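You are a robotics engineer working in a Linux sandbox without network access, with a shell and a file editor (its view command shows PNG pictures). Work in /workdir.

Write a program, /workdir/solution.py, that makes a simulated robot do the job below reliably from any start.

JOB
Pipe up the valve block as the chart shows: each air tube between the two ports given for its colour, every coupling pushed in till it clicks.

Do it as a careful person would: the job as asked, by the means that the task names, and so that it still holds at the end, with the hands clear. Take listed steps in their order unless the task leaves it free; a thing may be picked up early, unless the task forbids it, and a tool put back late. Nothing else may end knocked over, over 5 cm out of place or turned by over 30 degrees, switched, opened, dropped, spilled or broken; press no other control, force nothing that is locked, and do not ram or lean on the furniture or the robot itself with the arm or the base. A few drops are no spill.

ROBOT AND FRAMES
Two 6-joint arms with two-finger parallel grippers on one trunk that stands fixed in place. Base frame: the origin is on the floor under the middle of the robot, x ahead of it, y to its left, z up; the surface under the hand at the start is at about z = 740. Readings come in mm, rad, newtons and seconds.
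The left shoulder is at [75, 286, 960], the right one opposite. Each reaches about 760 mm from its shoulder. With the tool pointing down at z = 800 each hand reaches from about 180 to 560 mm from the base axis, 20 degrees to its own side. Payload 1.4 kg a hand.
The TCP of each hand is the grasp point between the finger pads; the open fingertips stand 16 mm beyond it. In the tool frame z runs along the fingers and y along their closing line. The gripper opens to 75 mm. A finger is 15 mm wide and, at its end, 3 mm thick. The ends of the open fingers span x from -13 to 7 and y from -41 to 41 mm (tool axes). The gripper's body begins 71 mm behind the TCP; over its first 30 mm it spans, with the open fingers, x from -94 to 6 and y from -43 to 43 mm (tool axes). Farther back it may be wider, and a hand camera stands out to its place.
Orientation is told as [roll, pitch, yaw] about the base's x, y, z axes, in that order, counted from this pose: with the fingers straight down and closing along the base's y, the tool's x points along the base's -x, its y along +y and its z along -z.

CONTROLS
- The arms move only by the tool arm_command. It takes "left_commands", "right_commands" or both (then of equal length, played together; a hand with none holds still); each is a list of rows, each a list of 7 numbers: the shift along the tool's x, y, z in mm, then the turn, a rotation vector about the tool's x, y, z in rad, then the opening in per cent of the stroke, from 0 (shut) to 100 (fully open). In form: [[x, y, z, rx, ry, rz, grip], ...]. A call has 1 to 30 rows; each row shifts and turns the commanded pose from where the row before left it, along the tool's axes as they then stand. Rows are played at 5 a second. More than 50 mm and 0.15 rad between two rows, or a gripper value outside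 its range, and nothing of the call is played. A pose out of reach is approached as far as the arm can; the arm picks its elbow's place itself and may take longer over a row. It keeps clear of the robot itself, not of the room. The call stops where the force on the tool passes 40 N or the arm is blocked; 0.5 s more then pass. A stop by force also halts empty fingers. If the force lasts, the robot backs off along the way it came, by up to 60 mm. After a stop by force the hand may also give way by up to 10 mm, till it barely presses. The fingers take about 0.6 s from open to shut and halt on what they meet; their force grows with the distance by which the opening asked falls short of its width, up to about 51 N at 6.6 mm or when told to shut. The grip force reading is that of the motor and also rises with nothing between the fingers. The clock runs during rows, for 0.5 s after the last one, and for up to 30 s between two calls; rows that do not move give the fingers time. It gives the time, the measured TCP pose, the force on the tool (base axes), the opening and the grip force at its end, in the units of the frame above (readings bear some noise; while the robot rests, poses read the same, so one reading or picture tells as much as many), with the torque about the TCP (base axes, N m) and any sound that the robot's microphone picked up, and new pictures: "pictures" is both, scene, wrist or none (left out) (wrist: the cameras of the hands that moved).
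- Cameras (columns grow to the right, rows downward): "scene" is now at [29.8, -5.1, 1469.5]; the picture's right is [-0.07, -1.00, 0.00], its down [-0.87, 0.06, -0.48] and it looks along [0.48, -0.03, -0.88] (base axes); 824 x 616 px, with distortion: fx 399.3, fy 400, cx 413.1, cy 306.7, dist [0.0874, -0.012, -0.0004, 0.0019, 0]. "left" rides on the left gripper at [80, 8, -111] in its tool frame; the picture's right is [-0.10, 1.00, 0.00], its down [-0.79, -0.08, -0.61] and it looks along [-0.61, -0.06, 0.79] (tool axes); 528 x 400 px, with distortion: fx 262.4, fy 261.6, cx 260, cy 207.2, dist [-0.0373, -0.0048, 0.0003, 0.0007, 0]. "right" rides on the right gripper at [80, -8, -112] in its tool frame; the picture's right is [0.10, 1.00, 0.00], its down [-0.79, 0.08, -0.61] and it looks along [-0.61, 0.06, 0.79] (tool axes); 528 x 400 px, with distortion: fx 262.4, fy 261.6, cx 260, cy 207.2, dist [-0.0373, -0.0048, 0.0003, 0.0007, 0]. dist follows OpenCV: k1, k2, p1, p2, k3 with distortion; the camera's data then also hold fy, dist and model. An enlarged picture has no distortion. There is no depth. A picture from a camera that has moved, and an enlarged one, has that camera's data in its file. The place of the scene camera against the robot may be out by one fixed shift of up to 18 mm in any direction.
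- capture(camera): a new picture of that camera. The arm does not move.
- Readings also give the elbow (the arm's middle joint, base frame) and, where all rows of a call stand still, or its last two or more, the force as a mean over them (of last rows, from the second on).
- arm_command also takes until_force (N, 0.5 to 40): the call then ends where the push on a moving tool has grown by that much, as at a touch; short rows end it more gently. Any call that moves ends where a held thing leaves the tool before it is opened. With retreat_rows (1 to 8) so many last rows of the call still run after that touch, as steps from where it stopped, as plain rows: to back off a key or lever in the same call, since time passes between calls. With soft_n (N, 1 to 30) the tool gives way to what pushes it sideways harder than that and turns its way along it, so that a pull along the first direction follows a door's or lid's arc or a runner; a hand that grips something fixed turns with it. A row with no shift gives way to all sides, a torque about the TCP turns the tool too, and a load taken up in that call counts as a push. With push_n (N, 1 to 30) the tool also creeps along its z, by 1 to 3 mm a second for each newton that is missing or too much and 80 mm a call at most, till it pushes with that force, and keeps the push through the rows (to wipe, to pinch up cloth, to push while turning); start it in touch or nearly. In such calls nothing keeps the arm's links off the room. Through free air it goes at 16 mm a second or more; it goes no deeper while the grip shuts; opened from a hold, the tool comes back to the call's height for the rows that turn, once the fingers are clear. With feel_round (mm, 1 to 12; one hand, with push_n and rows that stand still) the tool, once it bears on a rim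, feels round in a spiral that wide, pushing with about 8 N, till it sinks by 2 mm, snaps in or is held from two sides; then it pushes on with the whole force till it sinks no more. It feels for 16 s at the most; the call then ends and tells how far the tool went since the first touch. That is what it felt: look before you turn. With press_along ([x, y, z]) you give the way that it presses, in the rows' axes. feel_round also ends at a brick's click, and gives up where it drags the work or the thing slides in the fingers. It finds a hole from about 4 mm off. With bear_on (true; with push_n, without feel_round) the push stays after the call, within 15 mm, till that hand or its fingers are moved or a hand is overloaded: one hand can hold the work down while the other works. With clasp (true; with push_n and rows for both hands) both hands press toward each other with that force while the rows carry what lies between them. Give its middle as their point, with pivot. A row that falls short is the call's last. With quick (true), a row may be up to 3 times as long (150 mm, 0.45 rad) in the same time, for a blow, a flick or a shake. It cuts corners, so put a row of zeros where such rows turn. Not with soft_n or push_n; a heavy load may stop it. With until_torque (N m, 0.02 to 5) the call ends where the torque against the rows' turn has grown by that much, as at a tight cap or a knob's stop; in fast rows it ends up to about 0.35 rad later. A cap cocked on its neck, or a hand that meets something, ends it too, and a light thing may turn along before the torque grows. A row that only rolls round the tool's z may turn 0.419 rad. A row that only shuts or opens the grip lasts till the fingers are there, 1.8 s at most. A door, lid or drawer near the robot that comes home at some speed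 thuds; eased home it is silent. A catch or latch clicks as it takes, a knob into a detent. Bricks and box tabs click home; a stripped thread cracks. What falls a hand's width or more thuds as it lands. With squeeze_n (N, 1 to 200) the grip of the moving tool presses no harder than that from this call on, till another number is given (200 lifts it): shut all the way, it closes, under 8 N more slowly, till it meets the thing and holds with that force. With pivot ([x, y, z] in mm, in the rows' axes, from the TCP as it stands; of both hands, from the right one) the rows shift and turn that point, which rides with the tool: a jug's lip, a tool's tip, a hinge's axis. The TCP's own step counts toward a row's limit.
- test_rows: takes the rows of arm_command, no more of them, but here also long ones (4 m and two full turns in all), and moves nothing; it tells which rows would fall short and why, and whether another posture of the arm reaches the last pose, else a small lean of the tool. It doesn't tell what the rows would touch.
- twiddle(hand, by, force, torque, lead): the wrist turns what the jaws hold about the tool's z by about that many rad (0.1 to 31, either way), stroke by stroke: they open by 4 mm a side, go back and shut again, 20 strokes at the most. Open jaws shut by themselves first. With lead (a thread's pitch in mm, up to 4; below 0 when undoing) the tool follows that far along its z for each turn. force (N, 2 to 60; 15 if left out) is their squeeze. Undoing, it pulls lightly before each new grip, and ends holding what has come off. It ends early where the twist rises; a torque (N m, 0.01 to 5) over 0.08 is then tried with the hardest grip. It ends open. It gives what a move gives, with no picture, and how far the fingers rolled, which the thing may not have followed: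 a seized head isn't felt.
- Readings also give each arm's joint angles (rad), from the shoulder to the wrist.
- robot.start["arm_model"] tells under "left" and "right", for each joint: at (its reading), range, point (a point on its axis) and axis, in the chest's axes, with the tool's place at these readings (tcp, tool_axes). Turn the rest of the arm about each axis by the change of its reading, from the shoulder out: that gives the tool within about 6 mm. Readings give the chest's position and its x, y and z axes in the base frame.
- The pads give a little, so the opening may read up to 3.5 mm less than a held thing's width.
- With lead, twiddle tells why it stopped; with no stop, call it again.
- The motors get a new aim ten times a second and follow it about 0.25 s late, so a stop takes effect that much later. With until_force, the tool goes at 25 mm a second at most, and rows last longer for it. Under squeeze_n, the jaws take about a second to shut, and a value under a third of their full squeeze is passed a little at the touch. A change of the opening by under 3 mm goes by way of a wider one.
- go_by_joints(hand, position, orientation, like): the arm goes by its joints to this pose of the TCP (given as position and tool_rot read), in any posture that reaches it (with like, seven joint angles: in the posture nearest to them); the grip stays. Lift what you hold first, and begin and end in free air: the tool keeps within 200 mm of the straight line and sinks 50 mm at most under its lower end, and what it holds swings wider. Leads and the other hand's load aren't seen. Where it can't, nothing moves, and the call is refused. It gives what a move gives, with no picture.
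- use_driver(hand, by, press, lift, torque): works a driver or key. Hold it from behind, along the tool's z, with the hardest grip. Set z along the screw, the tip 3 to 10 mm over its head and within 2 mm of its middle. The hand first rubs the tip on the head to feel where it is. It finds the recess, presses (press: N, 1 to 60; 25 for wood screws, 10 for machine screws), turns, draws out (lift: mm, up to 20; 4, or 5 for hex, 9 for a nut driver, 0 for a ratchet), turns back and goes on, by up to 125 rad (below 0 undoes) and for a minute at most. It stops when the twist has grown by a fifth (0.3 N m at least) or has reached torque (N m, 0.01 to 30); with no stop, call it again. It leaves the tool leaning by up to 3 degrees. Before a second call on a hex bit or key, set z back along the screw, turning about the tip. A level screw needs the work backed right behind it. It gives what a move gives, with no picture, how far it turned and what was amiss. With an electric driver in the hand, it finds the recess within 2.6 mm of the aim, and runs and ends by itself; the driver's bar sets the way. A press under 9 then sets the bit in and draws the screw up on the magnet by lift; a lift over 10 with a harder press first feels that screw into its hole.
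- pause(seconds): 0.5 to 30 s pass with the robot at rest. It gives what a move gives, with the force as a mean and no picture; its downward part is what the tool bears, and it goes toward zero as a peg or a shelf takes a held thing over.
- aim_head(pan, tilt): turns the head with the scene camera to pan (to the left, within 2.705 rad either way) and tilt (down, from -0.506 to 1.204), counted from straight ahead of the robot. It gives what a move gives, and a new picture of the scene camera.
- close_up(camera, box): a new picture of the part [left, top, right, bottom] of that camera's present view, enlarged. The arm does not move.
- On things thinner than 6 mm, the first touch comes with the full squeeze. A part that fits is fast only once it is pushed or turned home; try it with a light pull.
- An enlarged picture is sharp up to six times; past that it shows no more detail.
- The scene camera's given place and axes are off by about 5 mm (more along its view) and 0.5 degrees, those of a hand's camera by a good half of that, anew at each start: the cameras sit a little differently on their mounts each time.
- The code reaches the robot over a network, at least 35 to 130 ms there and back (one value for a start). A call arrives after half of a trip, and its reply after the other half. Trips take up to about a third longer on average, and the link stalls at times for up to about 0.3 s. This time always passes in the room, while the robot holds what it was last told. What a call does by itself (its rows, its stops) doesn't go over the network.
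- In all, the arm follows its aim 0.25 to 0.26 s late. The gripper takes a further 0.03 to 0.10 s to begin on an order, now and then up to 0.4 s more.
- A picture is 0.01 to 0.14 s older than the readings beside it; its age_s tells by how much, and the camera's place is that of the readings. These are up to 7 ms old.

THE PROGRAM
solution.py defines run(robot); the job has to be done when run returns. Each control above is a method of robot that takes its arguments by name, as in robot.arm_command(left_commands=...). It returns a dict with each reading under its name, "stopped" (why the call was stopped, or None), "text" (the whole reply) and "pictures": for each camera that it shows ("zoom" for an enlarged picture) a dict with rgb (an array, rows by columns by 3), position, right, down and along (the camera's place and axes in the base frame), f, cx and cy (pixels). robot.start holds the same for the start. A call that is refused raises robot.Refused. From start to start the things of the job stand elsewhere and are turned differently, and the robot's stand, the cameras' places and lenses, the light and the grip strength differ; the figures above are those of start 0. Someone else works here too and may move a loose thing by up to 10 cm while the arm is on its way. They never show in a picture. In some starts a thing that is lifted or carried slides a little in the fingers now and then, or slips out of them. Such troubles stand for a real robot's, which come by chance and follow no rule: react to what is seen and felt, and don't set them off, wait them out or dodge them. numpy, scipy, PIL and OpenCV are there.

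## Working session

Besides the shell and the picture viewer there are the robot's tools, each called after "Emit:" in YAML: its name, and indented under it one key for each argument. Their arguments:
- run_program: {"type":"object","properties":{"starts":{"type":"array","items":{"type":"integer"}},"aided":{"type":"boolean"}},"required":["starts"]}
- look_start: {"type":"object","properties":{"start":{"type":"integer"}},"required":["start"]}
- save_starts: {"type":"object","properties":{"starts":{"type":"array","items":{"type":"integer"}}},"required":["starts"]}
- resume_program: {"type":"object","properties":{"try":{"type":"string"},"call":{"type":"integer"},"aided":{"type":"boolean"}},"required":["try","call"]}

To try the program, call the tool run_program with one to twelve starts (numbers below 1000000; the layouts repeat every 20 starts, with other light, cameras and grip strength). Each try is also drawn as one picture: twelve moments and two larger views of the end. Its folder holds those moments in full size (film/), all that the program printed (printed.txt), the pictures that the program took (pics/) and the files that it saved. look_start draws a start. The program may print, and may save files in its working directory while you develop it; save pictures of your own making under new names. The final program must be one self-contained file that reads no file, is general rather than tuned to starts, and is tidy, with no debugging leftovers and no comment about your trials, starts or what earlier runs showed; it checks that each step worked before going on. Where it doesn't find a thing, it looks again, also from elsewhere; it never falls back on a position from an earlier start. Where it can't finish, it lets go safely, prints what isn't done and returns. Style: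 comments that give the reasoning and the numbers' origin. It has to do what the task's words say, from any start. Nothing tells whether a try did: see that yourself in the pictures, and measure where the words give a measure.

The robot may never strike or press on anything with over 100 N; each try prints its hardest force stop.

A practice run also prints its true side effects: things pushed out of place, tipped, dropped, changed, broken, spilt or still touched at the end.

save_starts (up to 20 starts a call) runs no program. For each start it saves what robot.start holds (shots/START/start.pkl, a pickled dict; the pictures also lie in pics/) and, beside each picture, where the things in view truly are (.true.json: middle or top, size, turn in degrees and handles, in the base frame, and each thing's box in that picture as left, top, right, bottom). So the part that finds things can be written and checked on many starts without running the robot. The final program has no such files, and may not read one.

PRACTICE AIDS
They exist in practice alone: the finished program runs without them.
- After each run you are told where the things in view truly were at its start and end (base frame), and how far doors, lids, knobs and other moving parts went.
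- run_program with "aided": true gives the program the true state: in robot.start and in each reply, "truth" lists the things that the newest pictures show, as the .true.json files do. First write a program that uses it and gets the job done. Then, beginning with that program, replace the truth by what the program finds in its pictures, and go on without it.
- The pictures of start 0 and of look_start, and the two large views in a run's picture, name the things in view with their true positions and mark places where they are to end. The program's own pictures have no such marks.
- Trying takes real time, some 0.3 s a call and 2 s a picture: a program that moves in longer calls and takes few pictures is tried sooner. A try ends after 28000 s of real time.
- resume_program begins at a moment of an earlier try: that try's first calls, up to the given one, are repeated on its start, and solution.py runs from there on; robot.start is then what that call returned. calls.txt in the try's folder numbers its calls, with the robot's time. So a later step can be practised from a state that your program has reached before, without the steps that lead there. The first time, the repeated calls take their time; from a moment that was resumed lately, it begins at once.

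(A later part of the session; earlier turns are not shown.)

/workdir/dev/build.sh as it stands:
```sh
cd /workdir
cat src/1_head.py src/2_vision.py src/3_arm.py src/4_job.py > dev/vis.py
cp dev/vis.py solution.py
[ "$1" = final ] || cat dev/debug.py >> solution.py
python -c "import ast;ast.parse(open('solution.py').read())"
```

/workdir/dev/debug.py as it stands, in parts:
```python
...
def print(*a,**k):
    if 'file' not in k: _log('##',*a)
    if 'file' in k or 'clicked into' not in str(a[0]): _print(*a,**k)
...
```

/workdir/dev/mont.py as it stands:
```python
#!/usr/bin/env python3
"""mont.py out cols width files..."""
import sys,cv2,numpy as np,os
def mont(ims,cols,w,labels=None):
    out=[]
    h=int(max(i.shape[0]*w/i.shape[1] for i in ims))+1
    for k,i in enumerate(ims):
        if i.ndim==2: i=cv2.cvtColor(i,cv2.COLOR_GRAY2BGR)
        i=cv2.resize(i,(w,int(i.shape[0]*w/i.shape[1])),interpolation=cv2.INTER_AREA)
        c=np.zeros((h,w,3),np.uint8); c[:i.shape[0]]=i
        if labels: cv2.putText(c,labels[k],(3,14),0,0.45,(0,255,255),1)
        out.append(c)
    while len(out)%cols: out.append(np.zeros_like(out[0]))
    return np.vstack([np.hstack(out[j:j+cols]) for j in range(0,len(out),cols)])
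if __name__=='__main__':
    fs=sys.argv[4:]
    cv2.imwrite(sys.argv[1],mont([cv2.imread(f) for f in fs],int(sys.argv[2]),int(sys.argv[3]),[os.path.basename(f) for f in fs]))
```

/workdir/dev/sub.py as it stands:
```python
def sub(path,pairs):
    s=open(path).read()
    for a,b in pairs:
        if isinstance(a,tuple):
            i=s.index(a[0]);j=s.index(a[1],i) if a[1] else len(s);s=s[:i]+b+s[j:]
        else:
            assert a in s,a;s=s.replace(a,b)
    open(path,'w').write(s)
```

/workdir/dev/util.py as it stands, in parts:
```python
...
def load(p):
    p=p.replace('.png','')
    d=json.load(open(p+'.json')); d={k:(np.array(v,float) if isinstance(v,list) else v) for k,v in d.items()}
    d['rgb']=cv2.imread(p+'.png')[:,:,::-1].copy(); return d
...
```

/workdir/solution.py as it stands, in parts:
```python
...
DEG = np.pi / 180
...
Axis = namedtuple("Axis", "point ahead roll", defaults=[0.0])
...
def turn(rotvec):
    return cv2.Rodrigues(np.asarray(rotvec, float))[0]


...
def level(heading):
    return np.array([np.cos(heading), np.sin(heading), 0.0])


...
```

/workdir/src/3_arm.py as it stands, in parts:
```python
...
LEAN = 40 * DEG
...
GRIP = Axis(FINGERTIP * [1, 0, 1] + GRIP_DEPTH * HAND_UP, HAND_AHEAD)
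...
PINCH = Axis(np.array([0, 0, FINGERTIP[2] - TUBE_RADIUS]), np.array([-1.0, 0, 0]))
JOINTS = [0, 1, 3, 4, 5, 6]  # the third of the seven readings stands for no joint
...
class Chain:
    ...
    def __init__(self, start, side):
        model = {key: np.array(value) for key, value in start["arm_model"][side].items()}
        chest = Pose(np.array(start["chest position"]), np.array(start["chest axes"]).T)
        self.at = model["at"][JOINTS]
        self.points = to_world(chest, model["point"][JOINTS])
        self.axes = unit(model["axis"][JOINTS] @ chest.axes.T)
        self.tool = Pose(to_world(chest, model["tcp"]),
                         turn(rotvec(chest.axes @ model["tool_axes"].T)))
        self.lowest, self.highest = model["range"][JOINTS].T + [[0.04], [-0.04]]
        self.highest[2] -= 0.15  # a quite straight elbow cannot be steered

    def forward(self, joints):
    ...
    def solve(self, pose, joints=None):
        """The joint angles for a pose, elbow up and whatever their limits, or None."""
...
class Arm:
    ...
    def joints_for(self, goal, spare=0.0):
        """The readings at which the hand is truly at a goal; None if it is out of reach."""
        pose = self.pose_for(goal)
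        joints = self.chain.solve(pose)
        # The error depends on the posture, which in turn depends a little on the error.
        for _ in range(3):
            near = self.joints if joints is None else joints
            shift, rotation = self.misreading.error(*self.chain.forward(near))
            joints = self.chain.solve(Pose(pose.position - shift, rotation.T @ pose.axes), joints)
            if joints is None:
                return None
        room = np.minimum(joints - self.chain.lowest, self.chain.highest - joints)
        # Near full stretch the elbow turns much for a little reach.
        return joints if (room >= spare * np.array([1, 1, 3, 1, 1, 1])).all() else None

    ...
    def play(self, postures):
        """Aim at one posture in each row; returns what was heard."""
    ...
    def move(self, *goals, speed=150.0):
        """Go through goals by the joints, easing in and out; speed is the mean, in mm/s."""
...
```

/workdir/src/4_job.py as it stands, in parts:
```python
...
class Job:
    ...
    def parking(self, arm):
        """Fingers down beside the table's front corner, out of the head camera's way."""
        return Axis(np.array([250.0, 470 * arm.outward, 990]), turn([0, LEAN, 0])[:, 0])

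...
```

View /workdir/start0/pics/000_scene.png

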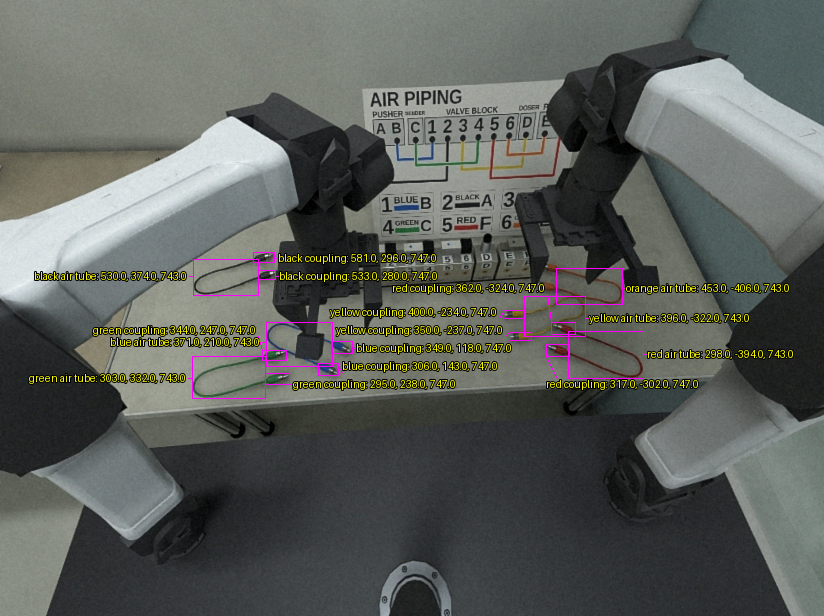

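View /workdir/runs/016_start10/film.png

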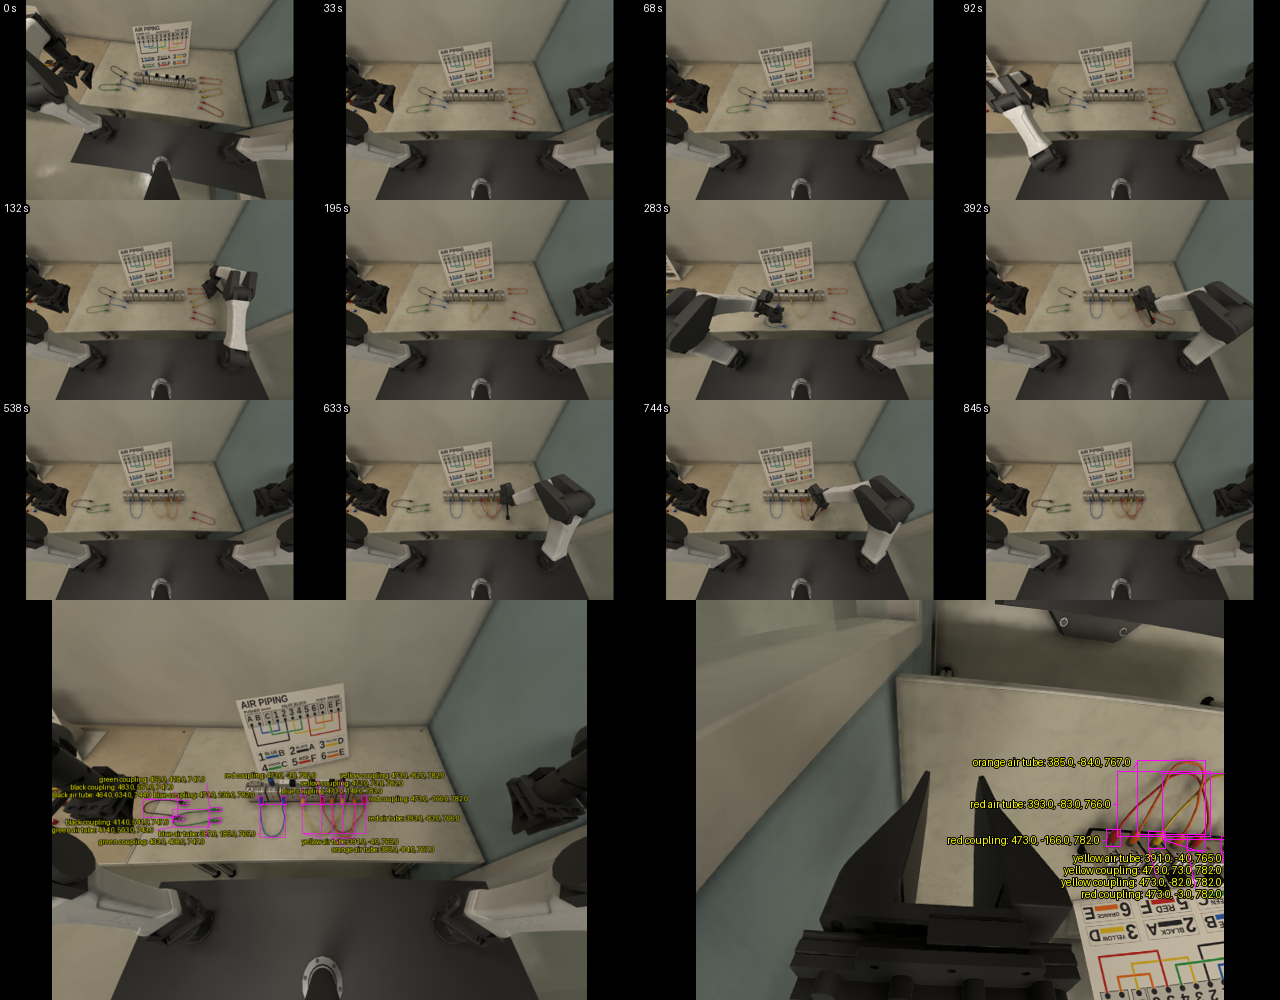

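```bash
cd /workdir && cut -c1-200 runs/016_start10/log.txt | sed -n 1,135p
```

```text
[6 3s] block [490.5  50.2 781. ] 0.37363170391196526 [ 0.   0.  -2.4] chart [785.8  98.7 922.7] {'black': [0, 4], 'blue': [1, 3], 'green': [2, 6], 'yellow': [5, 9], 'red': [7, 11], 'orange': [8, 10]}
[12 6s] mount left True [-0.5 -1.1 -2. ]
[14 9s]   learn left moved [  1.8  16.9 -30.4] [3.9 2.2 1.5] err [  1.8  16.9 -30.4] [3.9 2.2 1.5]
[16 11s]   learn left moved [-1.7 -7.2  3. ] [-1.8  2.2 -0.2] err [ -1.8   2.1 -30.1] [0.6 5.9 1.4]
[18 14s]   learn left moved [0.3 2.1 1.2] [1.5 0.2 0.2] err [  6.6  22.1 -23.9] [5.  3.6 1.5]
[25 21s] mount right True [-3.3  1.2  4.7]
[27 25s]   learn right moved [ 2.6 -4.1 -1.4] [ 1.8 -0.1 -1.3] err [ 2.6 -4.1 -1.4] [ 1.8 -0.1 -1.3]
[29 26s]   learn right moved [-1.4 -0.3  0.7] [0.2 0.3 0.2] err [ 2.  -4.5 -0.2] [ 1.8  0.3 -1.1]
[31 29s]   learn right moved [ 1.3  0.9 -0.8] [ 0.  -0.2 -0.1] err [ 3.1 -3.7 -2.1] [ 1.9 -0.3 -1.4]
[33 33s] survey green ['[404.2 411.1 747. ] h-80.2 p0.0 r0 L[-83.9 361.5]', '[452.5 422.3 747. ] h-80.3 p-0.0 r0 L[-35.5 372.4]']
[33 33s] plan None 0.0s
[33 33s] pinch ('left', '[405.  552.7 742. ] h16.8 p0.0 r0') bed [-75.   58.5 -34. ] 0.0s
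[36 38s]   settle 1 [-2.   0.5  0.9]
[44 45s]   opening 0.0 0.0 [411.  554.5 725.5] h16.6 p0.1 r0
[44 45s] ## green: the green tube is not in the fingers
[45 46s]   opening 26.0 26.0 [411.3 554.4 725.1] h16.6 p0.2 r0
[48 51s] survey green ['[453.  422.3 747. ] h-81.8 p-0.0 r0 L[-35.1 372.3]', '[403.5 414.1 747. ] h-79.1 p0.0 r0 L[-84.6 364.5]']
[48 51s] plan None 0.0s
[48 51s] pinch ('left', '[406.3 552.9 742. ] h12.0 p0.0 r0') bed [-75.   58.5 -34. ] 0.0s
[51 55s]   settle 1 [-1.1  0.4  1.4]
[59 62s]   opening 0.0 0.0 [410.5 557.1 724.7] h12.1 p0.3 r0
[59 62s] ## green: the green tube is not in the fingers
[60 64s]   opening 26.0 26.0 [410.2 557.2 724.7] h12.1 p0.2 r0
[63 68s] survey green ['[452.9 422.1 747. ] h-81.0 p0.0 r0 L[-35.2 372.2]', '[403.8 414.2 747. ] h-80.1 p0.0 r0 L[-84.3 364.6]']
[63 68s] plan None 0.0s
[63 68s] pinch ('left', '[406.3 552.9 742. ] h12.0 p0.0 r0') bed [-75.   58.5 -34. ] 0.0s
[68 74s]   settle 3 [ 1.3 -0.5 -0.4]
[76 81s]   opening 0.0 0.0 [412.6 552.9 723.8] h11.9 p0.3 r0
[76 81s] ## green: the green tube is not in the fingers
[77 82s]   opening 26.0 25.9 [413.5 547.9 723.9] h11.9 p0.1 r-1
[80 86s] survey green ['[403.9 414.2 747. ] h-80.4 p0.0 r0 L[-84.2 364.6]', '[452.1 425.8 747. ] h-80.3 p-0.0 r0 L[-35.9 375.9]']
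[80 86s] plan None 0.0s
[80 86s] pinch ('left', '[404.8 553.4 742. ] h17.6 p0.0 r0') bed [-75.   58.5 -34. ] 0.0s
[83 91s]   settle 1 [-0.5 -1.3 -0.3]
[91 98s]   opening 0.0 0.0 [411.9 554.1 724.2] h17.6 p0.4 r0
[91 98s] ## green: the green tube is not in the fingers
[92 99s]   opening 26.0 26.0 [410.8 553.7 724.5] h17.6 p0.1 r0
[95 103s] survey green ['[403.6 414.2 747. ] h-79.7 p0.0 r0 L[-84.5 364.6]', '[452.2 425.9 747. ] h-81.3 p-0.1 r0 L[-35.8 375.9]']
[95 103s] plan None 0.0s
[95 103s] pinch ('left', '[404.8 553.4 742. ] h17.6 p0.0 r0') bed [-75.   58.5 -34. ] 0.0s
[98 108s]   settle 1 [-0.7 -1.4 -0.1]
[106 115s]   opening 0.0 0.0 [411.8 553.5 724.9] h17.5 p0.3 r0
[106 115s] ## green: the green tube is not in the fingers
[107 116s]   opening 26.0 26.0 [411.9 553.2 724.9] h17.6 p0.3 r-0
[110 120s] survey yellow ['[ 485.2 -255.   747. ] h109.2 p-0.2 r0 L[  -7.2 -305.1]', '[ 439.5 -275.7  747. ] h110.1 p0.0 r0 L[ -53.1 -325.6]']
[110 120s] plan None 0.0s
[110 120s] pinch ('right', '[ 510.9 -398.3  742. ] h22.2 p0.0 r0') bed [-75.  -58.5 -34. ] 0.0s
[114 127s]   settle 2 [ 0.4  0.2 -0.1]
[120 132s]   opening 0.0 1.2 [ 511.5 -397.7  740. ] h22.3 p0.1 r-0
[123 148s]   laid 1.0 [286.4 -71.4 770.9] h-64.8 p0.2 r-0
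[124 149s]   opening 26.0 26.0 [285.7 -71.3 770.4] h-64.7 p0.2 r-0
[127 154s] survey yellow ['[405.1  14.2 747. ] h26.9 p-0.2 r0 L[-85.6 -35.4]', '[422.8 -56.2 747. ] h24.1 p-0.3 r0 L[ -68.3 -105.9]']
[127 154s] plan ('left', '[405.1  14.2 747. ] h26.9 p-0.2 r0', '3') 0.1s
[129 160s]   sight [395.6  12.9 741.8] h27.2 p0.3 r0 d [-9.   3.1 -5.2] [0.17, 0.91]
[130 162s]   settle 1 [-0.8  0.3  1. ]
[131 162s]   sight [392.   12.7 740.9] h26.4 p1.3 r0 d [-3.3  1.5 -0.9] [0.91, 0.94]
[136 166s]   settle 5 [-0.2 -0.3  0.5]
[138 168s]   opening 0.0 12.2 [391.9  13.2 741.2] h26.4 p1.3 r0
[140 170s]   held [ 0.8  0.2 -0.1] yaw,pitch [-0.2  1. ] tip [0.8 0.1 0.4] [0.85] 12.2
[142 172s]   ports ['[-3.2 -0.  -1.2]1.00', '[-2.1 -0.5 -1.5]1.00', '[-0.2 -1.1 -2.2]0.61', '[-1.7 -1.8 -1.3]1.00', '[-1.3 -2.5 -1.2]1.00']
[142 172s]   learn left moved [5.3 1.  0.1] [ 0.2  0.2 -0.2] err [  9.7  19.4 -27.7] [4.8 4.4 1.5]
[144 174s]   settle 1 [-0.7  1.  -0.2]
[146 174s]   held [-0.   0.3  0.1] yaw,pitch [-0.4  0.9] tip [-0.   0.1  0.6] [0.85] 12.2
[146 174s]   ports ['[-2.   0.4 -2.2]0.93', '[-1.7  0.  -2.3]0.61', '[-2.6 -0.1 -2.1]0.50']
[146 174s]   learn left moved [ 3.2 -0.1  2.6] [-0.1  0.6 -0. ] err [ 11.6  19.7 -25.4] [4.6 5.2 1.4]
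[147 175s]   settle 1 [-0.9  0.6 -0.6]
[149 175s]   held [-1.9  0.4  0.8] yaw,pitch [-0.3 -0. ] tip [-1.9  0.2  0.8] [0.86] 12.2
[149 175s]   ports ['[0.8 0.3 0.1]0.93', '[ 0.9 -0.1  0. ]0.74', '[-0.4 -0.1  0.4]0.50']
[149 175s]   learn left moved [ 0.5  0.  -0.3] [ 0.   0.1 -0. ] err [ 11.9  19.7 -25.9] [4.5 5.3 1.4]
[154 180s]   settle 5 [ 0.4 -0.5  0.1]
[156 182s]   press 6 tip [2.7 3.3 2.4]  h0.5 p0.3 r0 F [-8.0, 0.6, -0.2] 12.2 
[157 185s] HEARD snap STOP None
[157 185s]   press 22 tip [6.5 0.6 0.6]  h0.4 p-0.0 r0 F [-4.4, 1.1, 0.4] 12.2 snap
[158 186s]   press -6 tip [ 2.6 -5.1 -1.2]  h-0.7 p-0.5 r-0 F [3.9, 0.6, 0.3] 12.2 
[159 187s]   press -3 tip [6.3 0.4 0.1]  h0.0 p-0.3 r-0 F [-2.9, 1.4, -0.4] 12.2 
[159 187s] ## yellow: clicked into port 3
[160 189s]   opening 26.0 26.2 [466.8  69.4 781.5] h0.2 p-0.3 r-0
[163 195s] survey yellow ['[428.4 -43.  747. ] h-32.0 p-0.2 r0 L[-62.6 -92.8]']
[163 195s] plan ('right', '[428.4 -43.  747. ] h-32.0 p-0.2 r0', 'D') 0.0s
[165 200s]   sight [424.7 -42.2 748.7] h-32.0 p-2.9 r0 d [-3.6 -1.3  1.7] [0.75, 0.74]
[166 202s]   settle 1 [0.8 1.5 0.1]
[167 202s]   sight [424.9 -41.7 746.8] h-31.3 p-1.4 r0 d [-0.   0.5 -1.9] [0.71, 0.91]
[170 204s]   settle 3 [-0.1 -0.4 -0.5]
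[172 206s]   opening 0.0 12.3 [424.8 -42.  746.7] h-31.4 p-1.4 r-0
[174 208s]   held [ 1.1 -0.2 -0.7] yaw,pitch [-0.7  1.1] tip [ 1.1 -0.5 -0.2] [0.87] 12.3
[176 210s]   ports ['[ 0.9 -0.5 -0.8]1.00', '[ 1.3 -0.6 -0.9]1.00', '[ 1.6 -0.8 -1.1]0.94', '[ 0.8 -1.  -0.8]1.00', '[ 0.4 -1.  -0.6]1.00']
[176 210s]   learn right moved [-0.   0.7  0.5] [0.  0.1 0.1] err [ 3.  -3.2 -0.8] [ 1.9 -0.1 -1.1]
[179 213s]   settle 2 [ 0.5  0.7 -0. ]
[181 213s]   held [ 0.9 -0.1 -0.7] yaw,pitch [-0.9  1.1] tip [ 0.9 -0.6 -0.1] [0.85] 12.3
[181 213s]   ports ['[ 0.9  0.5 -0.6]0.50', '[ 0.6  0.3 -0.5]0.56', '[ 0.8  0.  -0.5]1.00']
[181 213s]   learn right moved [-0.  -0.2  0.4] [ 0.  0. -0.] err [ 3.2 -3.5 -0.2] [ 2.  -0.1 -1.2]
[182 214s]   settle 1 [ 0.2 -0.5  0.6]
[184 214s]   held [-0.4 -0.2 -0.1] yaw,pitch [-0.8  0.1] tip [-0.4 -0.6 -0.1] [0.87] 12.2
[184 214s]   ports ['[ 0.5 -0.2 -0.4]0.71', '[-0.1 -0.3 -0.3]0.49', '[ 0.3 -0.4 -0.3]1.00']
[184 214s]   learn right moved [-0.1  0.3  0.3] [-0.   0.1  0. ] err [ 3.2 -3.3  0.2] [ 2.  -0.1 -1.1]
[189 218s]   settle 5 [ 0.4 -0.  -0.3]
[191 221s]   press 6 tip [ 2.9 -1.   1.6]  h0.3 p-0.3 r-0 F [-6.3, 0.0, -0.4] 12.2 
[192 224s] HEARD snap STOP None
[192 224s]   press 22 tip [ 7.2 -0.5  0.9]  h0.4 p-0.4 r-0 F [0.2, 0.2, 0.2] 12.2 snap
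[193 225s]   press -6 tip [ 4.   2.6 -0.4]  h1.0 p-0.7 r0 F [3.2, 0.0, 1.3] 12.2 
[194 226s]   press -3 tip [ 7.  -0.3  0.8]  h0.3 p-0.3 r0 F [-1.0, 0.0, -2.3] 12.2 
[194 226s] ## yellow: clicked into port D
[195 228s]   opening 26.0 26.2 [469.1 -86.7 782.2] h0.4 p-0.2 r0
[198 233s] survey blue ['[435.1 289.5 747. ] h-115.1 p0.0 r0 L[-53.8 239.7]', '[520.8 384.7 747. ] h100.9 p-0.1 r0 L[ 32.5 334.3]']
[198 233s] plan None 0.0s
[198 233s] pinch ('left', '[455.3 372.4 742. ] h79.1 p0.0 r0') bed [-75.  138.5 -34. ] 12.3s
[202 252s]   settle 2 [ 0.4  0.  -1.7]
[210 259s]   opening 0.0 1.8 [445.2 372.8 725.3] h78.9 p0.3 r-0
[213 271s]   laid 1.8 [280.3 251.3 770.7] h65.6 p0.2 r-0
[214 272s]   opening 26.0 25.9 [280.9 251.1 770.6] h65.6 p0.2 r-0
[217 277s] survey blue ['[443.3 178.9 747. ] h-40.0 p-0.1 r0 L[-46.3 129.1]', '[278.8 115.2 747. ] h-94.2 p-0.3 r0 L[-211.3   66.4]']
[217 277s] plan ('left', '[278.8 115.2 747. ] h-94.2 p-0.3 r0', '1') 0.2s
[219 283s]   sight [268.8 109.4 742.9] h-93.9 p-4.5 r0 d [ 6.6 -9.5 -4.1] [0.15, 0.89]
[220 285s]   settle 1 [-2.3 -0.5  0.6]
[221 285s]   sight [266.  106.4 741.3] h-93.6 p-3.3 r0 d [ 3.2 -2.6 -1.3] [0.83, 0.95]
[225 288s]   settle 4 [-0.1  0.6 -0. ]
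[227 290s]   opening 0.0 12.2 [265.5 106.4 740.7] h-93.6 p-3.1 r-0
[229 292s]   held [0.9 0.3 0. ] yaw,pitch [-0.1  0.3] tip [0.9 0.3 0.2] [0.84] 12.2
[231 297s]   ports ['[3.2 1.8 2.7]1.00', '[3.3 1.5 2.3]1.00', '[3.7 1.3 1.8]0.96', '[4.  0.9 1.4]1.00']
[231 297s]   learn left moved [-1.8 -0.7 -2. ] [-0.5  0.3 -0.1] err [  8.5  15.3 -28.2] [3.4 6.1 1.3]
[233 299s]   settle 1 [-1.1 -1.3 -0.3]
[235 299s]   held [ 2.3  0.3 -0.7] yaw,pitch [-0.2  1.5] tip [2.2 0.2 0.1] [0.9] 12.2
[235 299s]   ports ['[-0.5  1.8 -1.7]1.00', '[-1.2  1.6 -1.6]0.38', '[-1.6  1.6 -1.4]0.32']
[235 299s]   learn left moved [ 1.3 -1.5  1.5] [ 0.  -0.  -0.1] err [  8.7  13.8 -26.8] [3.2 6.2 1.2]
[236 300s]   settle 1 [-0.3 -1.4 -0.4]
[238 300s]   held [ 3.   0.2 -1. ] yaw,pitch [-0.2  1.6] tip [ 3.   0.1 -0.1] [0.89] 12.2
[238 300s]   ports ['[ 0.5  0.  -0.9]1.00', '[ 1.1 -0.3 -1.1]0.49', '[-0.  -0.4 -0.9]0.50']
[238 300s]   learn left moved [0.5 0.2 0.7] [-0.  0.  0.] err [  8.7  13.8 -26.1] [3.1 6.3 1.2]
[243 304s]   settle 5 [ 0.2 -0.1  0. ]
[245 307s]   press 6 tip [4.8 3.  2.2]  h0.7 p0.5 r1 F [-6.9, 0.4, -1.1] 12.2 
[246 310s] HEARD snap STOP None
[246 310s]   press 22 tip [9.4 0.5 0.4]  h0.8 p0.4 r0 F [-2.6, 0.5, 1.1] 12.2 snap
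[247 311s]   press -6 tip [ 6.5 -4.8 -1.9]  h-0.2 p-0.4 r-0 F [4.1, -0.8, -0.1] 12.2 
[248 312s]   press -3 tip [ 8.9 -0.5  0.8]  h0.5 p0.1 r0 F [1.1, -0.3, -0.5] 12.2 
[248 312s] ## blue: clicked into port 1
```

```bash
cd /workdir && cat dev/camerr.py; python - <<'E'
import json,pickle
d=json.load(open('shots/0/pics/000_left.true.json'));print({k:v for k,v in d.items() if k!='things'});
for t in d['things'][:6]: print(t)
s=pickle.load(open('shots/0/start.pkl','rb'));print(s.keys());print(s['arm_model']['left'])
E
tail -40 solution.py
```

```text
from util import *
from scipy.optimize import least_squares
from scipy.spatial.transform import Rotation as Rot
for i in range(20):
    s=f'{i:2d}'
    for c in ['scene','left','right']:
        d=load(f'shots/{i}/pics/000_{c}');T=[t for t in json.load(open(f'shots/{i}/pics/000_{c}.true.json'))['things'] if 'coupling' in t['name'] and 'box' in t and t['box'][0]>2 and t['box'][2]<d['rgb'].shape[1]-3]
        if len(T)<2: s+=' none';continue
        P=np.array([t['centre'] for t in T]);uv=np.array([[(t['box'][0]+t['box'][2])/2,(t['box'][1]+t['box'][3])/2] for t in T])
        R=np.array([d['right'],d['down'],d['along']]).T;K=np.array([[d['f'],0,d['cx']],[0,d['fy'],d['cy']],[0,0,1]])
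        def res(x):
            Q=(P-d['position']-x[3:])@(Rot.from_rotvec(np.radians(x[:3])).as_matrix()@R)
            return np.r_[(cv2.projectPoints(Q,np.zeros(3),np.zeros(3),K,d['dist'])[0][:,0]-uv).ravel(),x[:3]/4,x[3:]/10]
        r=least_squares(res,np.zeros(6),loss='soft_l1')
        s+=f' | {c} n={len(T)} {np.round(r.x[:3],1)} {np.round(r.x[3:])}'
    print(s)
{'time_s': 0.0}
{'name': 'blue air tube', 'centre': [371.0, 210.0, 743.0], 'corners': [[359.0, 137.0, 747.0], [412.0, 253.0, 742.0], [381.0, 266.0, 742.0], [316.0, 161.0, 747.0]], 'top_z': 747.0, 'box': [292, 117, 373, 172]}
{'name': 'blue coupling', 'centre': [306.0, 143.0, 747.0], 'size': [14.0, 14.0, 44.0], 'yaw': 151.0, 'tilt': 90, 'foot_top_z': [740.0, 754.0], 'box': [282, 104, 310, 121]}
{'name': 'blue coupling', 'centre': [349.0, 118.0, 747.0], 'size': [14.0, 14.0, 44.0], 'yaw': 151.0, 'tilt': 90, 'foot_top_z': [740.0, 754.0], 'box': [266, 135, 293, 150]}
{'name': 'black air tube', 'centre': [530.0, 374.0, 743.0], 'corners': [[527.0, 300.0, 747.0], [575.0, 315.0, 747.0], [531.0, 430.0, 742.0], [499.0, 418.0, 742.0]], 'top_z': 747.0, 'box': [391, 203, 445, 230]}
{'name': 'black coupling', 'centre': [533.0, 280.0, 747.0], 'size': [14.0, 14.0, 44.0], 'yaw': -162.0, 'tilt': 90, 'foot_top_z': [740.0, 754.0]}
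{'name': 'black coupling', 'centre': [581.0, 296.0, 747.0], 'size': [14.0, 14.0, 44.0], 'yaw': -162.0, 'tilt': 90, 'foot_top_z': [740.0, 754.0]}
dict_keys(['stopped', 'text', 'clock', 'left_position', 'left_tool_rot', 'left_ft_force', 'left_moment', 'left_finger_gap', 'left_gripper_force', 'left_joint angles', 'left_elbow', 'right_position', 'right_tool_rot', 'right_ft_force', 'right_moment', 'right_finger_gap', 'right_gripper_force', 'right_joint angles', 'right_elbow', 'chest position', 'chest axes', 'head pan, tilt', 'pictures', 'arm_model'])
{'at': [0.74019, 0.24033, 0.0, 1.45578, 1.44094, 1.57149, 0.73827], 'range': [[-2.58309, 3.01942], [-1.53589, 2.05949], [0.0, 0.0], [0.03491, 3.05433], [-1.53589, 1.53589], [0.03491, 3.10669], [-2.05949, 2.05949]], 'point': [[60.0, 300.0, -40.9], [74.8, 286.5, 0.0], [74.8, 286.5, 0.0], [121.1, 244.1, 256.4], [306.2, 75.1, 285.3], [335.6, 48.3, 211.5], [306.6, 74.8, 176.0]], 'axis': [[0.0, 0.0, -1.0], [0.6744, 0.7384, 0.0], [0.0, 0.0, 0.0], [0.6744, 0.7384, 0.0], [0.6744, 0.7384, 0.0], [0.7384, -0.6744, 0.0045], [-0.0038, 0.0026, 1.0]], 'slides': [False, False, False, False, False, False, False], 'tcp': [263.1, 74.6, 44.9], 'tool_axes': [[-1.0, 0.0019, -0.0038], [0.0019, 1.0, -0.0026], [0.0038, -0.0026, -1.0]]}
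                    except Setback as setback:
                        print(f"{colour}: {setback}")


def run(robot):
    Job(robot).work()

def run(robot):
    np.set_printoptions(precision=3,suppress=True,linewidth=200)
    j=Job(robot)
    for a in j.arms: a.move(j.parking(a))
    a=j.arms[0]
    def go(q,n):
        q0=a.chain.solve(a.aim,a.joints);p=a.chain.forward(q)[0].position;assert p[2]>880 and p[1]>420,p
        try: a.play(np.linspace(q0,q,n+1)[1:])
        except Setback as e: print(e)
        print(q[[2,5]],a.joints-q)
    for e in (0.8,0.6,0.55,0.5,0.45,0.4,0.35,0.8): go(np.array([-.45,.95,e,0.6,1.3,0]),3 if e<.7 else 14)
    for r in (1.8,1.95,2.0,2.04): go(np.array([-.55,.5,1.4,0.9,1.5,r]),3 if r>1.9 else 16)
    a.move(Axis(np.array([400,200,900.]),level(0)))
    for y in (0,300):
      for h in (0,-25,-50,-75):
        out=[]
        for x in range(350,200,-10):
            p=a.pose_for(Axis(np.array([x,y,807.]),level(h*DEG)))
            r=robot.test_rows(left_commands=[[*((p.position-a.aim.position)@a.aim.axes),*rotvec(a.aim.axes.T@p.axes),30]])
            if 'fall short' in r['text']: break
        print(y,h,x,end='; ')
    for z in (747,860,900,950):
        for x in range(380,200,-10):
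            p=a.pose_for(Axis(np.array([x,150,z]),level(0)))
            r=robot.test_rows(left_commands=[[*((p.position-a.aim.position)@a.aim.axes),*rotvec(a.aim.axes.T@p.axes),30]])
            if 'fall short' in r['text']: break
        print('z',z,x,end='; ')
    a.held=PINCH
    for x in range(350,150,-10):
        p=a.pose_for(Axis(np.array([x,250,770.]),level(65*DEG)))
        r=robot.test_rows(left_commands=[[*((p.position-a.aim.position)@a.aim.axes),*rotvec(a.aim.axes.T@p.axes),30]])
        if 'fall short' in r['text']: break
    print('pinch',x,r['text'][:90])
```

```bash
cd /workdir && python - <<'E'
import sys;sys.path.insert(0,'dev')
from sub import sub
sub('src/3_arm.py',[("""        self.lowest, self.highest = model["range"][JOINTS].T + [[0.04], [-0.04]]
        self.highest[2] -= 0.15  # a quite straight elbow cannot be steered
""","""        # The stops count from the joints' true zero points; the wrist's pitch is misread most.
        margin = np.array([0.04, 0.04, 0.04, 0.15, 0.04, 0.04])
        self.lowest, self.highest = model["range"][JOINTS].T + [margin, -margin]
        # The elbow is straight at 0.24.  Near there the force, which is reckoned from the
        # motors, reads so high that it stops the arm in free air.
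        self.lowest[2] = 0.58
"""),("np.array([1, 1, 3, 1, 1, 1])","np.array([1, 1, 2, 1, 1, 1])")])
sub('src/4_job.py',[("turn([0, LEAN, 0])[:, 0])","turn([0, LEAN / 2, 0])[:, 0])")])
E
sh dev/build.sh final
cat >> solution.py <<'E'

def run(robot):
    import pickle
    j=Job(robot);rec=[]
    for a in j.arms: a.move(j.parking(a),speed=250)
    for a in j.arms:
        o=a.outward
        for hold,x,y,z,h in [(0,380,400,900,-60),(0,330,250,900,-30),(0,330,250,900,20),(0,380,100,900,0),(0,380,100,900,40),(0,350,-50,900,-30),(0,350,-50,900,-80),(0,350,100,960,-60),(0,520,400,900,-80),(0,600,380,900,-40),(0,450,300,900,40),
                          (1,450,300,900,0),(1,400,450,900,15),(1,400,450,900,-50),(1,520,400,880,-20),(1,300,350,900,0),(1,300,200,900,60),(1,350,50,900,40),(1,350,50,900,-60),(1,400,300,950,-80)]:
            a.held=PINCH if hold else GRIP
            try:
                g=Axis(np.array([x,y*o,z],float),level(h*o*DEG));a.move(g,speed=250);a.play([a.chain.solve(a.aim,a.joints)])
            except Setback as e: continue
            r=robot.capture(camera=a.side);p=dict(r['pictures'][a.side]);p['shape']=p.pop('rgb').shape
            rec.append((a.side,hold,a.joints,tuple(a.read),p,r['truth']))
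        a.held=GRIP;a.move(j.parking(a),speed=250)
    s={k:v for k,v in robot.start.items() if k!='pictures'}
    pickle.dump((s,rec),open('rec.pkl','wb'));print(len(rec))
E
```

```text
(no output)
```

Emit:
run_program:
  starts: [10,3,0,1,2]
  aided: true

```text
start 10: the program crashed; ended at 3 s after 2 calls; force stops 0; side effects: none; picture: runs/020_start10/film.png
truly, at the start (base frame, mm): blue air tube middle [479.0, 356.0, 744.0]; blue coupling middle [426.0, 282.0, 747.0], turned 156.0 degrees; blue coupling middle [471.0, 261.0, 747.0], turned 156.0 degrees; black air tube middle [591.0, 481.0, 743.0]; black coupling middle [527.0, 412.0, 747.0], turned 153.0 degrees; black coupling middle [572.0, 390.0, 747.0], turned 153.0 degrees; yellow air tube middle [481.0, -337.0, 743.0]; yellow coupling middle [428.0, -259.0, 747.0], turned 19.0 degrees; yellow coupling middle [476.0, -243.0, 747.0], turned 19.0 degrees; green air tube middle [414.0, 502.0, 743.0]; green coupling middle [403.0, 408.0, 747.0], turned -171.0 degrees; green coupling middle [452.0, 416.0, 747.0], turned -171.0 degrees; red air tube middle [327.0, -325.0, 743.0]; red coupling middle [337.0, -232.0, 747.0], turned -21.0 degrees; red coupling middle [383.0, -250.0, 747.0], turned -21.0 degrees; orange air tube middle [582.0, -338.0, 743.0]
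truly, at the end (base frame, mm): blue air tube middle [479.0, 356.0, 744.0]; blue coupling middle [426.0, 282.0, 747.0], turned 156.0 degrees; blue coupling middle [471.0, 261.0, 747.0], turned 156.0 degrees; black air tube middle [591.0, 481.0, 743.0]; black coupling middle [527.0, 412.0, 747.0], turned 153.0 degrees; black coupling middle [572.0, 390.0, 747.0], turned 153.0 degrees; yellow air tube middle [481.0, -337.0, 743.0]; yellow coupling middle [428.0, -259.0, 747.0], turned 19.0 degrees; yellow coupling middle [476.0, -243.0, 747.0], turned 19.0 degrees; green air tube middle [414.0, 502.0, 743.0]; green coupling middle [403.0, 408.0, 747.0], turned -171.0 degrees; green coupling middle [452.0, 416.0, 747.0], turned -171.0 degrees; red air tube middle [327.0, -325.0, 743.0]; red coupling middle [337.0, -232.0, 747.0], turned -21.0 degrees; red coupling middle [383.0, -250.0, 747.0], turned -21.0 degrees; orange air tube middle [582.0, -338.0, 743.0]
Traceback (most recent call last):
  File "solution.py", line 1297, in run
    for a in j.arms: a.move(j.parking(a),speed=250)
                     ~~~~~~^^^^^^^^^^^^^^^^^^^^^^^^
  File "solution.py", line 802, in move
    self.play(np.column_stack([np.interp(eased, run, angles) for angles in postures.T]))
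    ~~~~~~~~~^^^^^^^^^^^^^^^^^^^^^^^^^^^^^^^^^^^^^^^^^^^^^^^^^^^^^^^^^^^^^^^^^^^^^^^^^^^
  File "solution.py", line 785, in play
    raise Setback(f"the {self.side} arm stopped: {reply['stopped']}")
<run_path>.Setback: the right arm stopped: stopped in row 4 (right hand): the arm was blocked; the commanded pose is now the measured one

start 3: the program ran to its end; ended at 127 s after 112 calls; force stops 0; side effects: none; picture: runs/020_start3/film.png
truly, at the start (base frame, mm): blue air tube middle [402.0, 244.0, 743.0]; blue coupling middle [328.0, 186.0, 747.0], turned 143.0 degrees; blue coupling middle [368.0, 156.0, 747.0], turned 143.0 degrees; black air tube middle [569.0, 298.0, 743.0]; black coupling middle [518.0, 219.0, 747.0], turned 163.0 degrees; black coupling middle [566.0, 204.0, 747.0], turned 163.0 degrees; yellow air tube middle [404.0, -338.0, 743.0]; yellow coupling middle [375.0, -247.0, 747.0], turned -32.0 degrees; yellow coupling middle [418.0, -273.0, 747.0], turned -32.0 degrees; green air tube middle [370.0, 339.0, 743.0]; green coupling middle [295.0, 283.0, 747.0], turned 142.0 degrees; green coupling middle [335.0, 253.0, 747.0], turned 142.0 degrees; red air tube middle [379.0, -463.0, 743.0]; red coupling middle [345.0, -375.0, 747.0], turned 6.0 degrees; red coupling middle [394.0, -370.0, 747.0], turned 7.0 degrees; orange air tube middle [653.0, -343.0, 743.0]
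truly, at the end (base frame, mm): blue air tube middle [402.0, 244.0, 743.0]; blue coupling middle [328.0, 186.0, 747.0], turned 143.0 degrees; blue coupling middle [368.0, 156.0, 747.0], turned 143.0 degrees; black air tube middle [569.0, 298.0, 743.0]; black coupling middle [518.0, 219.0, 747.0], turned 163.0 degrees; black coupling middle [566.0, 204.0, 747.0], turned 163.0 degrees; yellow air tube middle [404.0, -338.0, 743.0]; yellow coupling middle [375.0, -247.0, 747.0], turned -32.0 degrees; yellow coupling middle [418.0, -273.0, 747.0], turned -32.0 degrees; green air tube middle [370.0, 339.0, 743.0]; green coupling middle [295.0, 283.0, 747.0], turned 142.0 degrees; green coupling middle [335.0, 253.0, 747.0], turned 142.0 degrees; red air tube middle [379.0, -463.0, 743.0]; red coupling middle [345.0, -375.0, 747.0], turned 6.0 degrees; red coupling middle [394.0, -370.0, 747.0], turned 7.0 degrees; orange air tube middle [653.0, -343.0, 743.0]
36

start 0: the program ran to its end; ended at 122 s after 112 calls; force stops 0; side effects: none; picture: runs/020_start0/film.png
truly, at the start (base frame, mm): blue air tube middle [371.0, 210.0, 743.0]; blue coupling middle [306.0, 143.0, 747.0], turned 151.0 degrees; blue coupling middle [349.0, 118.0, 747.0], turned 151.0 degrees; black air tube middle [530.0, 374.0, 743.0]; black coupling middle [533.0, 280.0, 747.0], turned -162.0 degrees; black coupling middle [581.0, 296.0, 747.0], turned -162.0 degrees; yellow air tube middle [396.0, -322.0, 743.0]; yellow coupling middle [350.0, -237.0, 747.0], turned 3.0 degrees; yellow coupling middle [400.0, -234.0, 747.0], turned 3.0 degrees; green air tube middle [303.0, 332.0, 743.0]; green coupling middle [295.0, 238.0, 747.0], turned -169.0 degrees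; green coupling middle [344.0, 247.0, 747.0], turned -169.0 degrees; red air tube middle [298.0, -394.0, 743.0]; red coupling middle [317.0, -302.0, 747.0], turned -27.0 degrees; red coupling middle [362.0, -324.0, 747.0], turned -27.0 degrees; orange air tube middle [453.0, -406.0, 743.0]
truly, at the end (base frame, mm): blue air tube middle [371.0, 210.0, 743.0]; blue coupling middle [306.0, 143.0, 747.0], turned 151.0 degrees; blue coupling middle [349.0, 118.0, 747.0], turned 151.0 degrees; black air tube middle [530.0, 374.0, 743.0]; black coupling middle [533.0, 280.0, 747.0], turned -162.0 degrees; black coupling middle [581.0, 296.0, 747.0], turned -162.0 degrees; yellow air tube middle [396.0, -322.0, 743.0]; yellow coupling middle [350.0, -237.0, 747.0], turned 3.0 degrees; yellow coupling middle [400.0, -234.0, 747.0], turned 3.0 degrees; green air tube middle [303.0, 332.0, 743.0]; green coupling middle [295.0, 238.0, 747.0], turned -169.0 degrees; green coupling middle [344.0, 247.0, 747.0], turned -169.0 degrees; red air tube middle [298.0, -394.0, 743.0]; red coupling middle [317.0, -302.0, 747.0], turned -27.0 degrees; red coupling middle [362.0, -324.0, 747.0], turned -27.0 degrees; orange air tube middle [453.0, -406.0, 743.0]
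36

start 1: the program ran to its end; ended at 125 s after 112 calls; force stops 0; side effects: none; picture: runs/020_start1/film.png
truly, at the start (base frame, mm): blue air tube middle [449.0, 384.0, 743.0]; blue coupling middle [438.0, 290.0, 747.0], turned -172.0 degrees; blue coupling middle [487.0, 298.0, 747.0], turned -172.0 degrees; black air tube middle [625.0, 369.0, 743.0]; black coupling middle [625.0, 275.0, 747.0], turned -164.0 degrees; black coupling middle [673.0, 289.0, 747.0], turned -164.0 degrees; yellow air tube middle [461.0, -430.0, 743.0]; yellow coupling middle [431.0, -340.0, 747.0], turned 3.0 degrees; yellow coupling middle [481.0, -338.0, 747.0], turned 3.0 degrees; green air tube middle [382.0, 263.0, 743.0]; green coupling middle [374.0, 169.0, 747.0], turned -169.0 degrees; green coupling middle [423.0, 179.0, 747.0], turned -169.0 degrees; red air tube middle [324.0, -298.0, 743.0]; red coupling middle [323.0, -204.0, 747.0], turned -14.0 degrees; red coupling middle [372.0, -217.0, 747.0], turned -14.0 degrees; orange air tube middle [605.0, -384.0, 743.0]
truly, at the end (base frame, mm): blue air tube middle [449.0, 384.0, 743.0]; blue coupling middle [438.0, 290.0, 747.0], turned -172.0 degrees; blue coupling middle [487.0, 298.0, 747.0], turned -172.0 degrees; black air tube middle [625.0, 369.0, 743.0]; black coupling middle [625.0, 275.0, 747.0], turned -164.0 degrees; black coupling middle [673.0, 289.0, 747.0], turned -164.0 degrees; yellow air tube middle [461.0, -430.0, 743.0]; yellow coupling middle [431.0, -340.0, 747.0], turned 3.0 degrees; yellow coupling middle [481.0, -338.0, 747.0], turned 3.0 degrees; green air tube middle [382.0, 263.0, 743.0]; green coupling middle [374.0, 169.0, 747.0], turned -169.0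 degrees; green coupling middle [423.0, 179.0, 747.0], turned -169.0 degrees; red air tube middle [324.0, -298.0, 743.0]; red coupling middle [323.0, -204.0, 747.0], turned -14.0 degrees; red coupling middle [372.0, -217.0, 747.0], turned -14.0 degrees; orange air tube middle [605.0, -384.0, 743.0]
36

start 2: the program ran to its end; ended at 122 s after 112 calls; force stops 0; side effects: none; picture: runs/020_start2/film.png
truly, at the start (base frame, mm): blue air tube middle [510.0, 413.0, 743.0]; blue coupling middle [490.0, 321.0, 747.0], turned -177.0 degrees; blue coupling middle [540.0, 323.0, 747.0], turned -177.0 degrees; black air tube middle [682.0, 340.0, 743.0]; yellow air tube middle [518.0, -313.0, 743.0]; yellow coupling middle [467.0, -233.0, 747.0], turned 17.0 degrees; yellow coupling middle [515.0, -219.0, 747.0], turned 17.0 degrees; green air tube middle [447.0, 311.0, 743.0]; green coupling middle [404.0, 227.0, 747.0], turned 168.0 degrees; green coupling middle [453.0, 217.0, 747.0], turned 168.0 degrees; red air tube middle [364.0, -332.0, 743.0]; red coupling middle [345.0, -241.0, 747.0], turned -3.0 degrees; red coupling middle [395.0, -243.0, 747.0], turned -3.0 degrees; orange air tube middle [600.0, -405.0, 743.0]; orange coupling middle [576.0, -313.0, 747.0], turned -1.0 degrees; orange coupling middle [626.0, -314.0, 747.0], turned -1.0 degrees
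truly, at the end (base frame, mm): blue air tube middle [510.0, 413.0, 743.0]; blue coupling middle [490.0, 321.0, 747.0], turned -177.0 degrees; blue coupling middle [540.0, 323.0, 747.0], turned -177.0 degrees; black air tube middle [682.0, 340.0, 743.0]; black coupling middle [610.0, 279.0, 747.0], turned 146.0 degrees; black coupling middle [652.0, 252.0, 747.0], turned 146.0 degrees; yellow air tube middle [518.0, -313.0, 743.0]; yellow coupling middle [467.0, -233.0, 747.0], turned 17.0 degrees; yellow coupling middle [515.0, -219.0, 747.0], turned 17.0 degrees; green air tube middle [447.0, 311.0, 743.0]; green coupling middle [404.0, 227.0, 747.0], turned 168.0 degrees; green coupling middle [453.0, 217.0, 747.0], turned 168.0 degrees; red air tube middle [364.0, -332.0, 743.0]; red coupling middle [345.0, -241.0, 747.0], turned -3.0 degrees; red coupling middle [395.0, -243.0, 747.0], turned -3.0 degrees; orange air tube middle [600.0, -405.0, 743.0]
36
```

```bash
cd /workdir && cut -c1-700 runs/020_start10/calls.txt; python - <<'E'
import pickle,numpy as np
np.set_printoptions(precision=2,suppress=True,linewidth=200)
for i in range(20):
    s=pickle.load(open(f'shots/{i}/start.pkl','rb'))
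    print(i,s['left_position'],np.array(s['left_tool_rot']),np.array(s['left_joint angles'])[[0,1,3,4,5,6]],'|',s['right_position'],np.array(s['right_joint angles'])[[0,1,3,4,5,6]])
E
python dev/mont.py /tmp/a.png 2 640 runs/020_start10/film/00* runs/020_start10/film/11*
```

```text
1 1.4 s arm_command
2 2.8 s arm_command
0 [263.2, 74.6, 1005.0] [-0. -0. -0.] [0.74 0.24 1.46 1.44 1.57 0.74] | [319.0, -232.2, 1004.5] [0.22 0.15 1.57 1.43 1.57 0.22]
1 [279.5, 437.1, 1003.8] [0.01 0.   0.  ] [-0.47  0.09  1.64  1.41  1.58 -0.47] | [238.9, -485.8, 1032.3] [-0.69  0.08  1.53  1.52  1.58 -0.69]
2 [308.9, 124.2, 1004.7] [-0.01  0.   -0.  ] [0.54 0.27 1.42 1.45 1.57 0.54] | [248.5, -478.1, 1003.6] [-0.65  0.07  1.66  1.4   1.58 -0.64]
3 [269.0, 50.7, 1004.8] [ 0. -0. -0.] [0.78 0.33 1.35 1.47 1.57 0.78] | [299.1, -148.1, 1004.4] [0.49 0.18 1.52 1.42 1.57 0.49]
4 [254.8, 94.0, 1004.8] [-0.01  0.01 -0.  ] [0.71 0.17 1.54 1.43 1.56 0.7 ] | [253.0, -475.6, 1003.6] [-0.63  0.08  1.65  1.4   1.58 -0.63]
5 [285.1, 429.0, 1003.8] [ 0.01 -0.    0.  ] [-0.44  0.1   1.63  1.41  1.58 -0.44] | [327.0, -221.8, 1004.5] [0.24 0.19 1.52 1.43 1.57 0.25]
6 [287.6, 426.2, 1002.5] [ 0.01 -0.    0.  ] [-0.43  0.1   1.63  1.4   1.58 -0.43] | [329.3, -217.6, 1004.4] [0.26 0.2  1.5  1.43 1.57 0.26]
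7 [288.6, 418.1, 1004.6] [0.01 0.   0.  ] [-0.41  0.1   1.63  1.42  1.58 -0.41] | [224.6, -498.9, 1023.9] [-0.75  0.07  1.58  1.49  1.58 -0.75]
8 [269.5, 38.6, 1003.8] [ 0.01  0.01 -0.  ] [0.8  0.38 1.28 1.5  1.57 0.8 ] | [286.5, -168.2, 1003.9] [0.45 0.12 1.6  1.43 1.57 0.45]
9 [258.6, 84.4, 1004.6] [-0.    0.01 -0.  ] [0.72 0.21 1.5  1.44 1.57 0.72] | [297.5, -146.7, 1004.8] [0.5  0.2  1.51 1.45 1.57 0.5 ]
10 [254.2, 469.0, 999.0] [ 0.01  0.01 -0.01] [-0.61  0.08  1.67  1.4   1.58 -0.62] | [264.6, -455.9, 1002.6] [-0.55  0.08  1.66  1.4   1.58 -0.55]
11 [306.0, 131.3, 1004.9] [-0.  0. -0.] [0.53 0.25 1.45 1.45 1.57 0.52] | [254.1, -473.3, 1004.1] [-0.62  0.08  1.64  1.41  1.58 -0.62]
12 [270.3, 41.0, 1005.0] [ 0. -0. -0.] [0.8  0.36 1.3  1.48 1.57 0.79] | [223.3, -505.7, 1004.2] [-0.78  0.07  1.66  1.41  1.58 -0.78]
13 [266.2, 62.8, 1004.8] [ 0. -0. -0.] [0.76 0.28 1.4  1.45 1.57 0.76] | [309.7, -244.7, 1004.3] [0.18 0.1  1.62 1.42 1.57 0.19]
14 [255.1, 472.5, 1026.2] [0.01 0.   0.  ] [-0.62  0.09  1.54  1.5   1.58 -0.62] | [260.5, -81.8, 1004.1] [0.73 0.22 1.49 1.44 1.57 0.73]
15 [304.1, 139.4, 1004.3] [ 0. -0.  0.] [0.51 0.22 1.48 1.44 1.58 0.51] | [264.8, -456.0, 1002.9] [-0.55  0.08  1.65  1.4   1.58 -0.56]
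16 [264.3, 70.7, 1004.8] [ 0. -0. -0.] [0.75 0.26 1.44 1.45 1.57 0.74] | [320.0, -231.3, 1004.6] [0.22 0.15 1.56 1.42 1.57 0.22]
17 [273.4, 451.4, 1002.9] [ 0.01  0.   -0.  ] [-0.53  0.1   1.63  1.41  1.58 -0.53] | [250.6, -476.8, 1003.9] [-0.64  0.08  1.65  1.41  1.58 -0.64]
18 [289.6, 422.3, 1002.9] [ 0.01 -0.    0.  ] [-0.41  0.1   1.63  1.41  1.58 -0.41] | [314.8, -236.9, 1004.6] [0.21 0.13 1.58 1.43 1.57 0.21]
19 [276.0, 441.9, 1003.1] [ 0.01 -0.    0.  ] [-0.5   0.09  1.64  1.41  1.58 -0.5 ] | [245.3, -481.7, 1003.9] [-0.67  0.07  1.66  1.41  1.58 -0.66]
```

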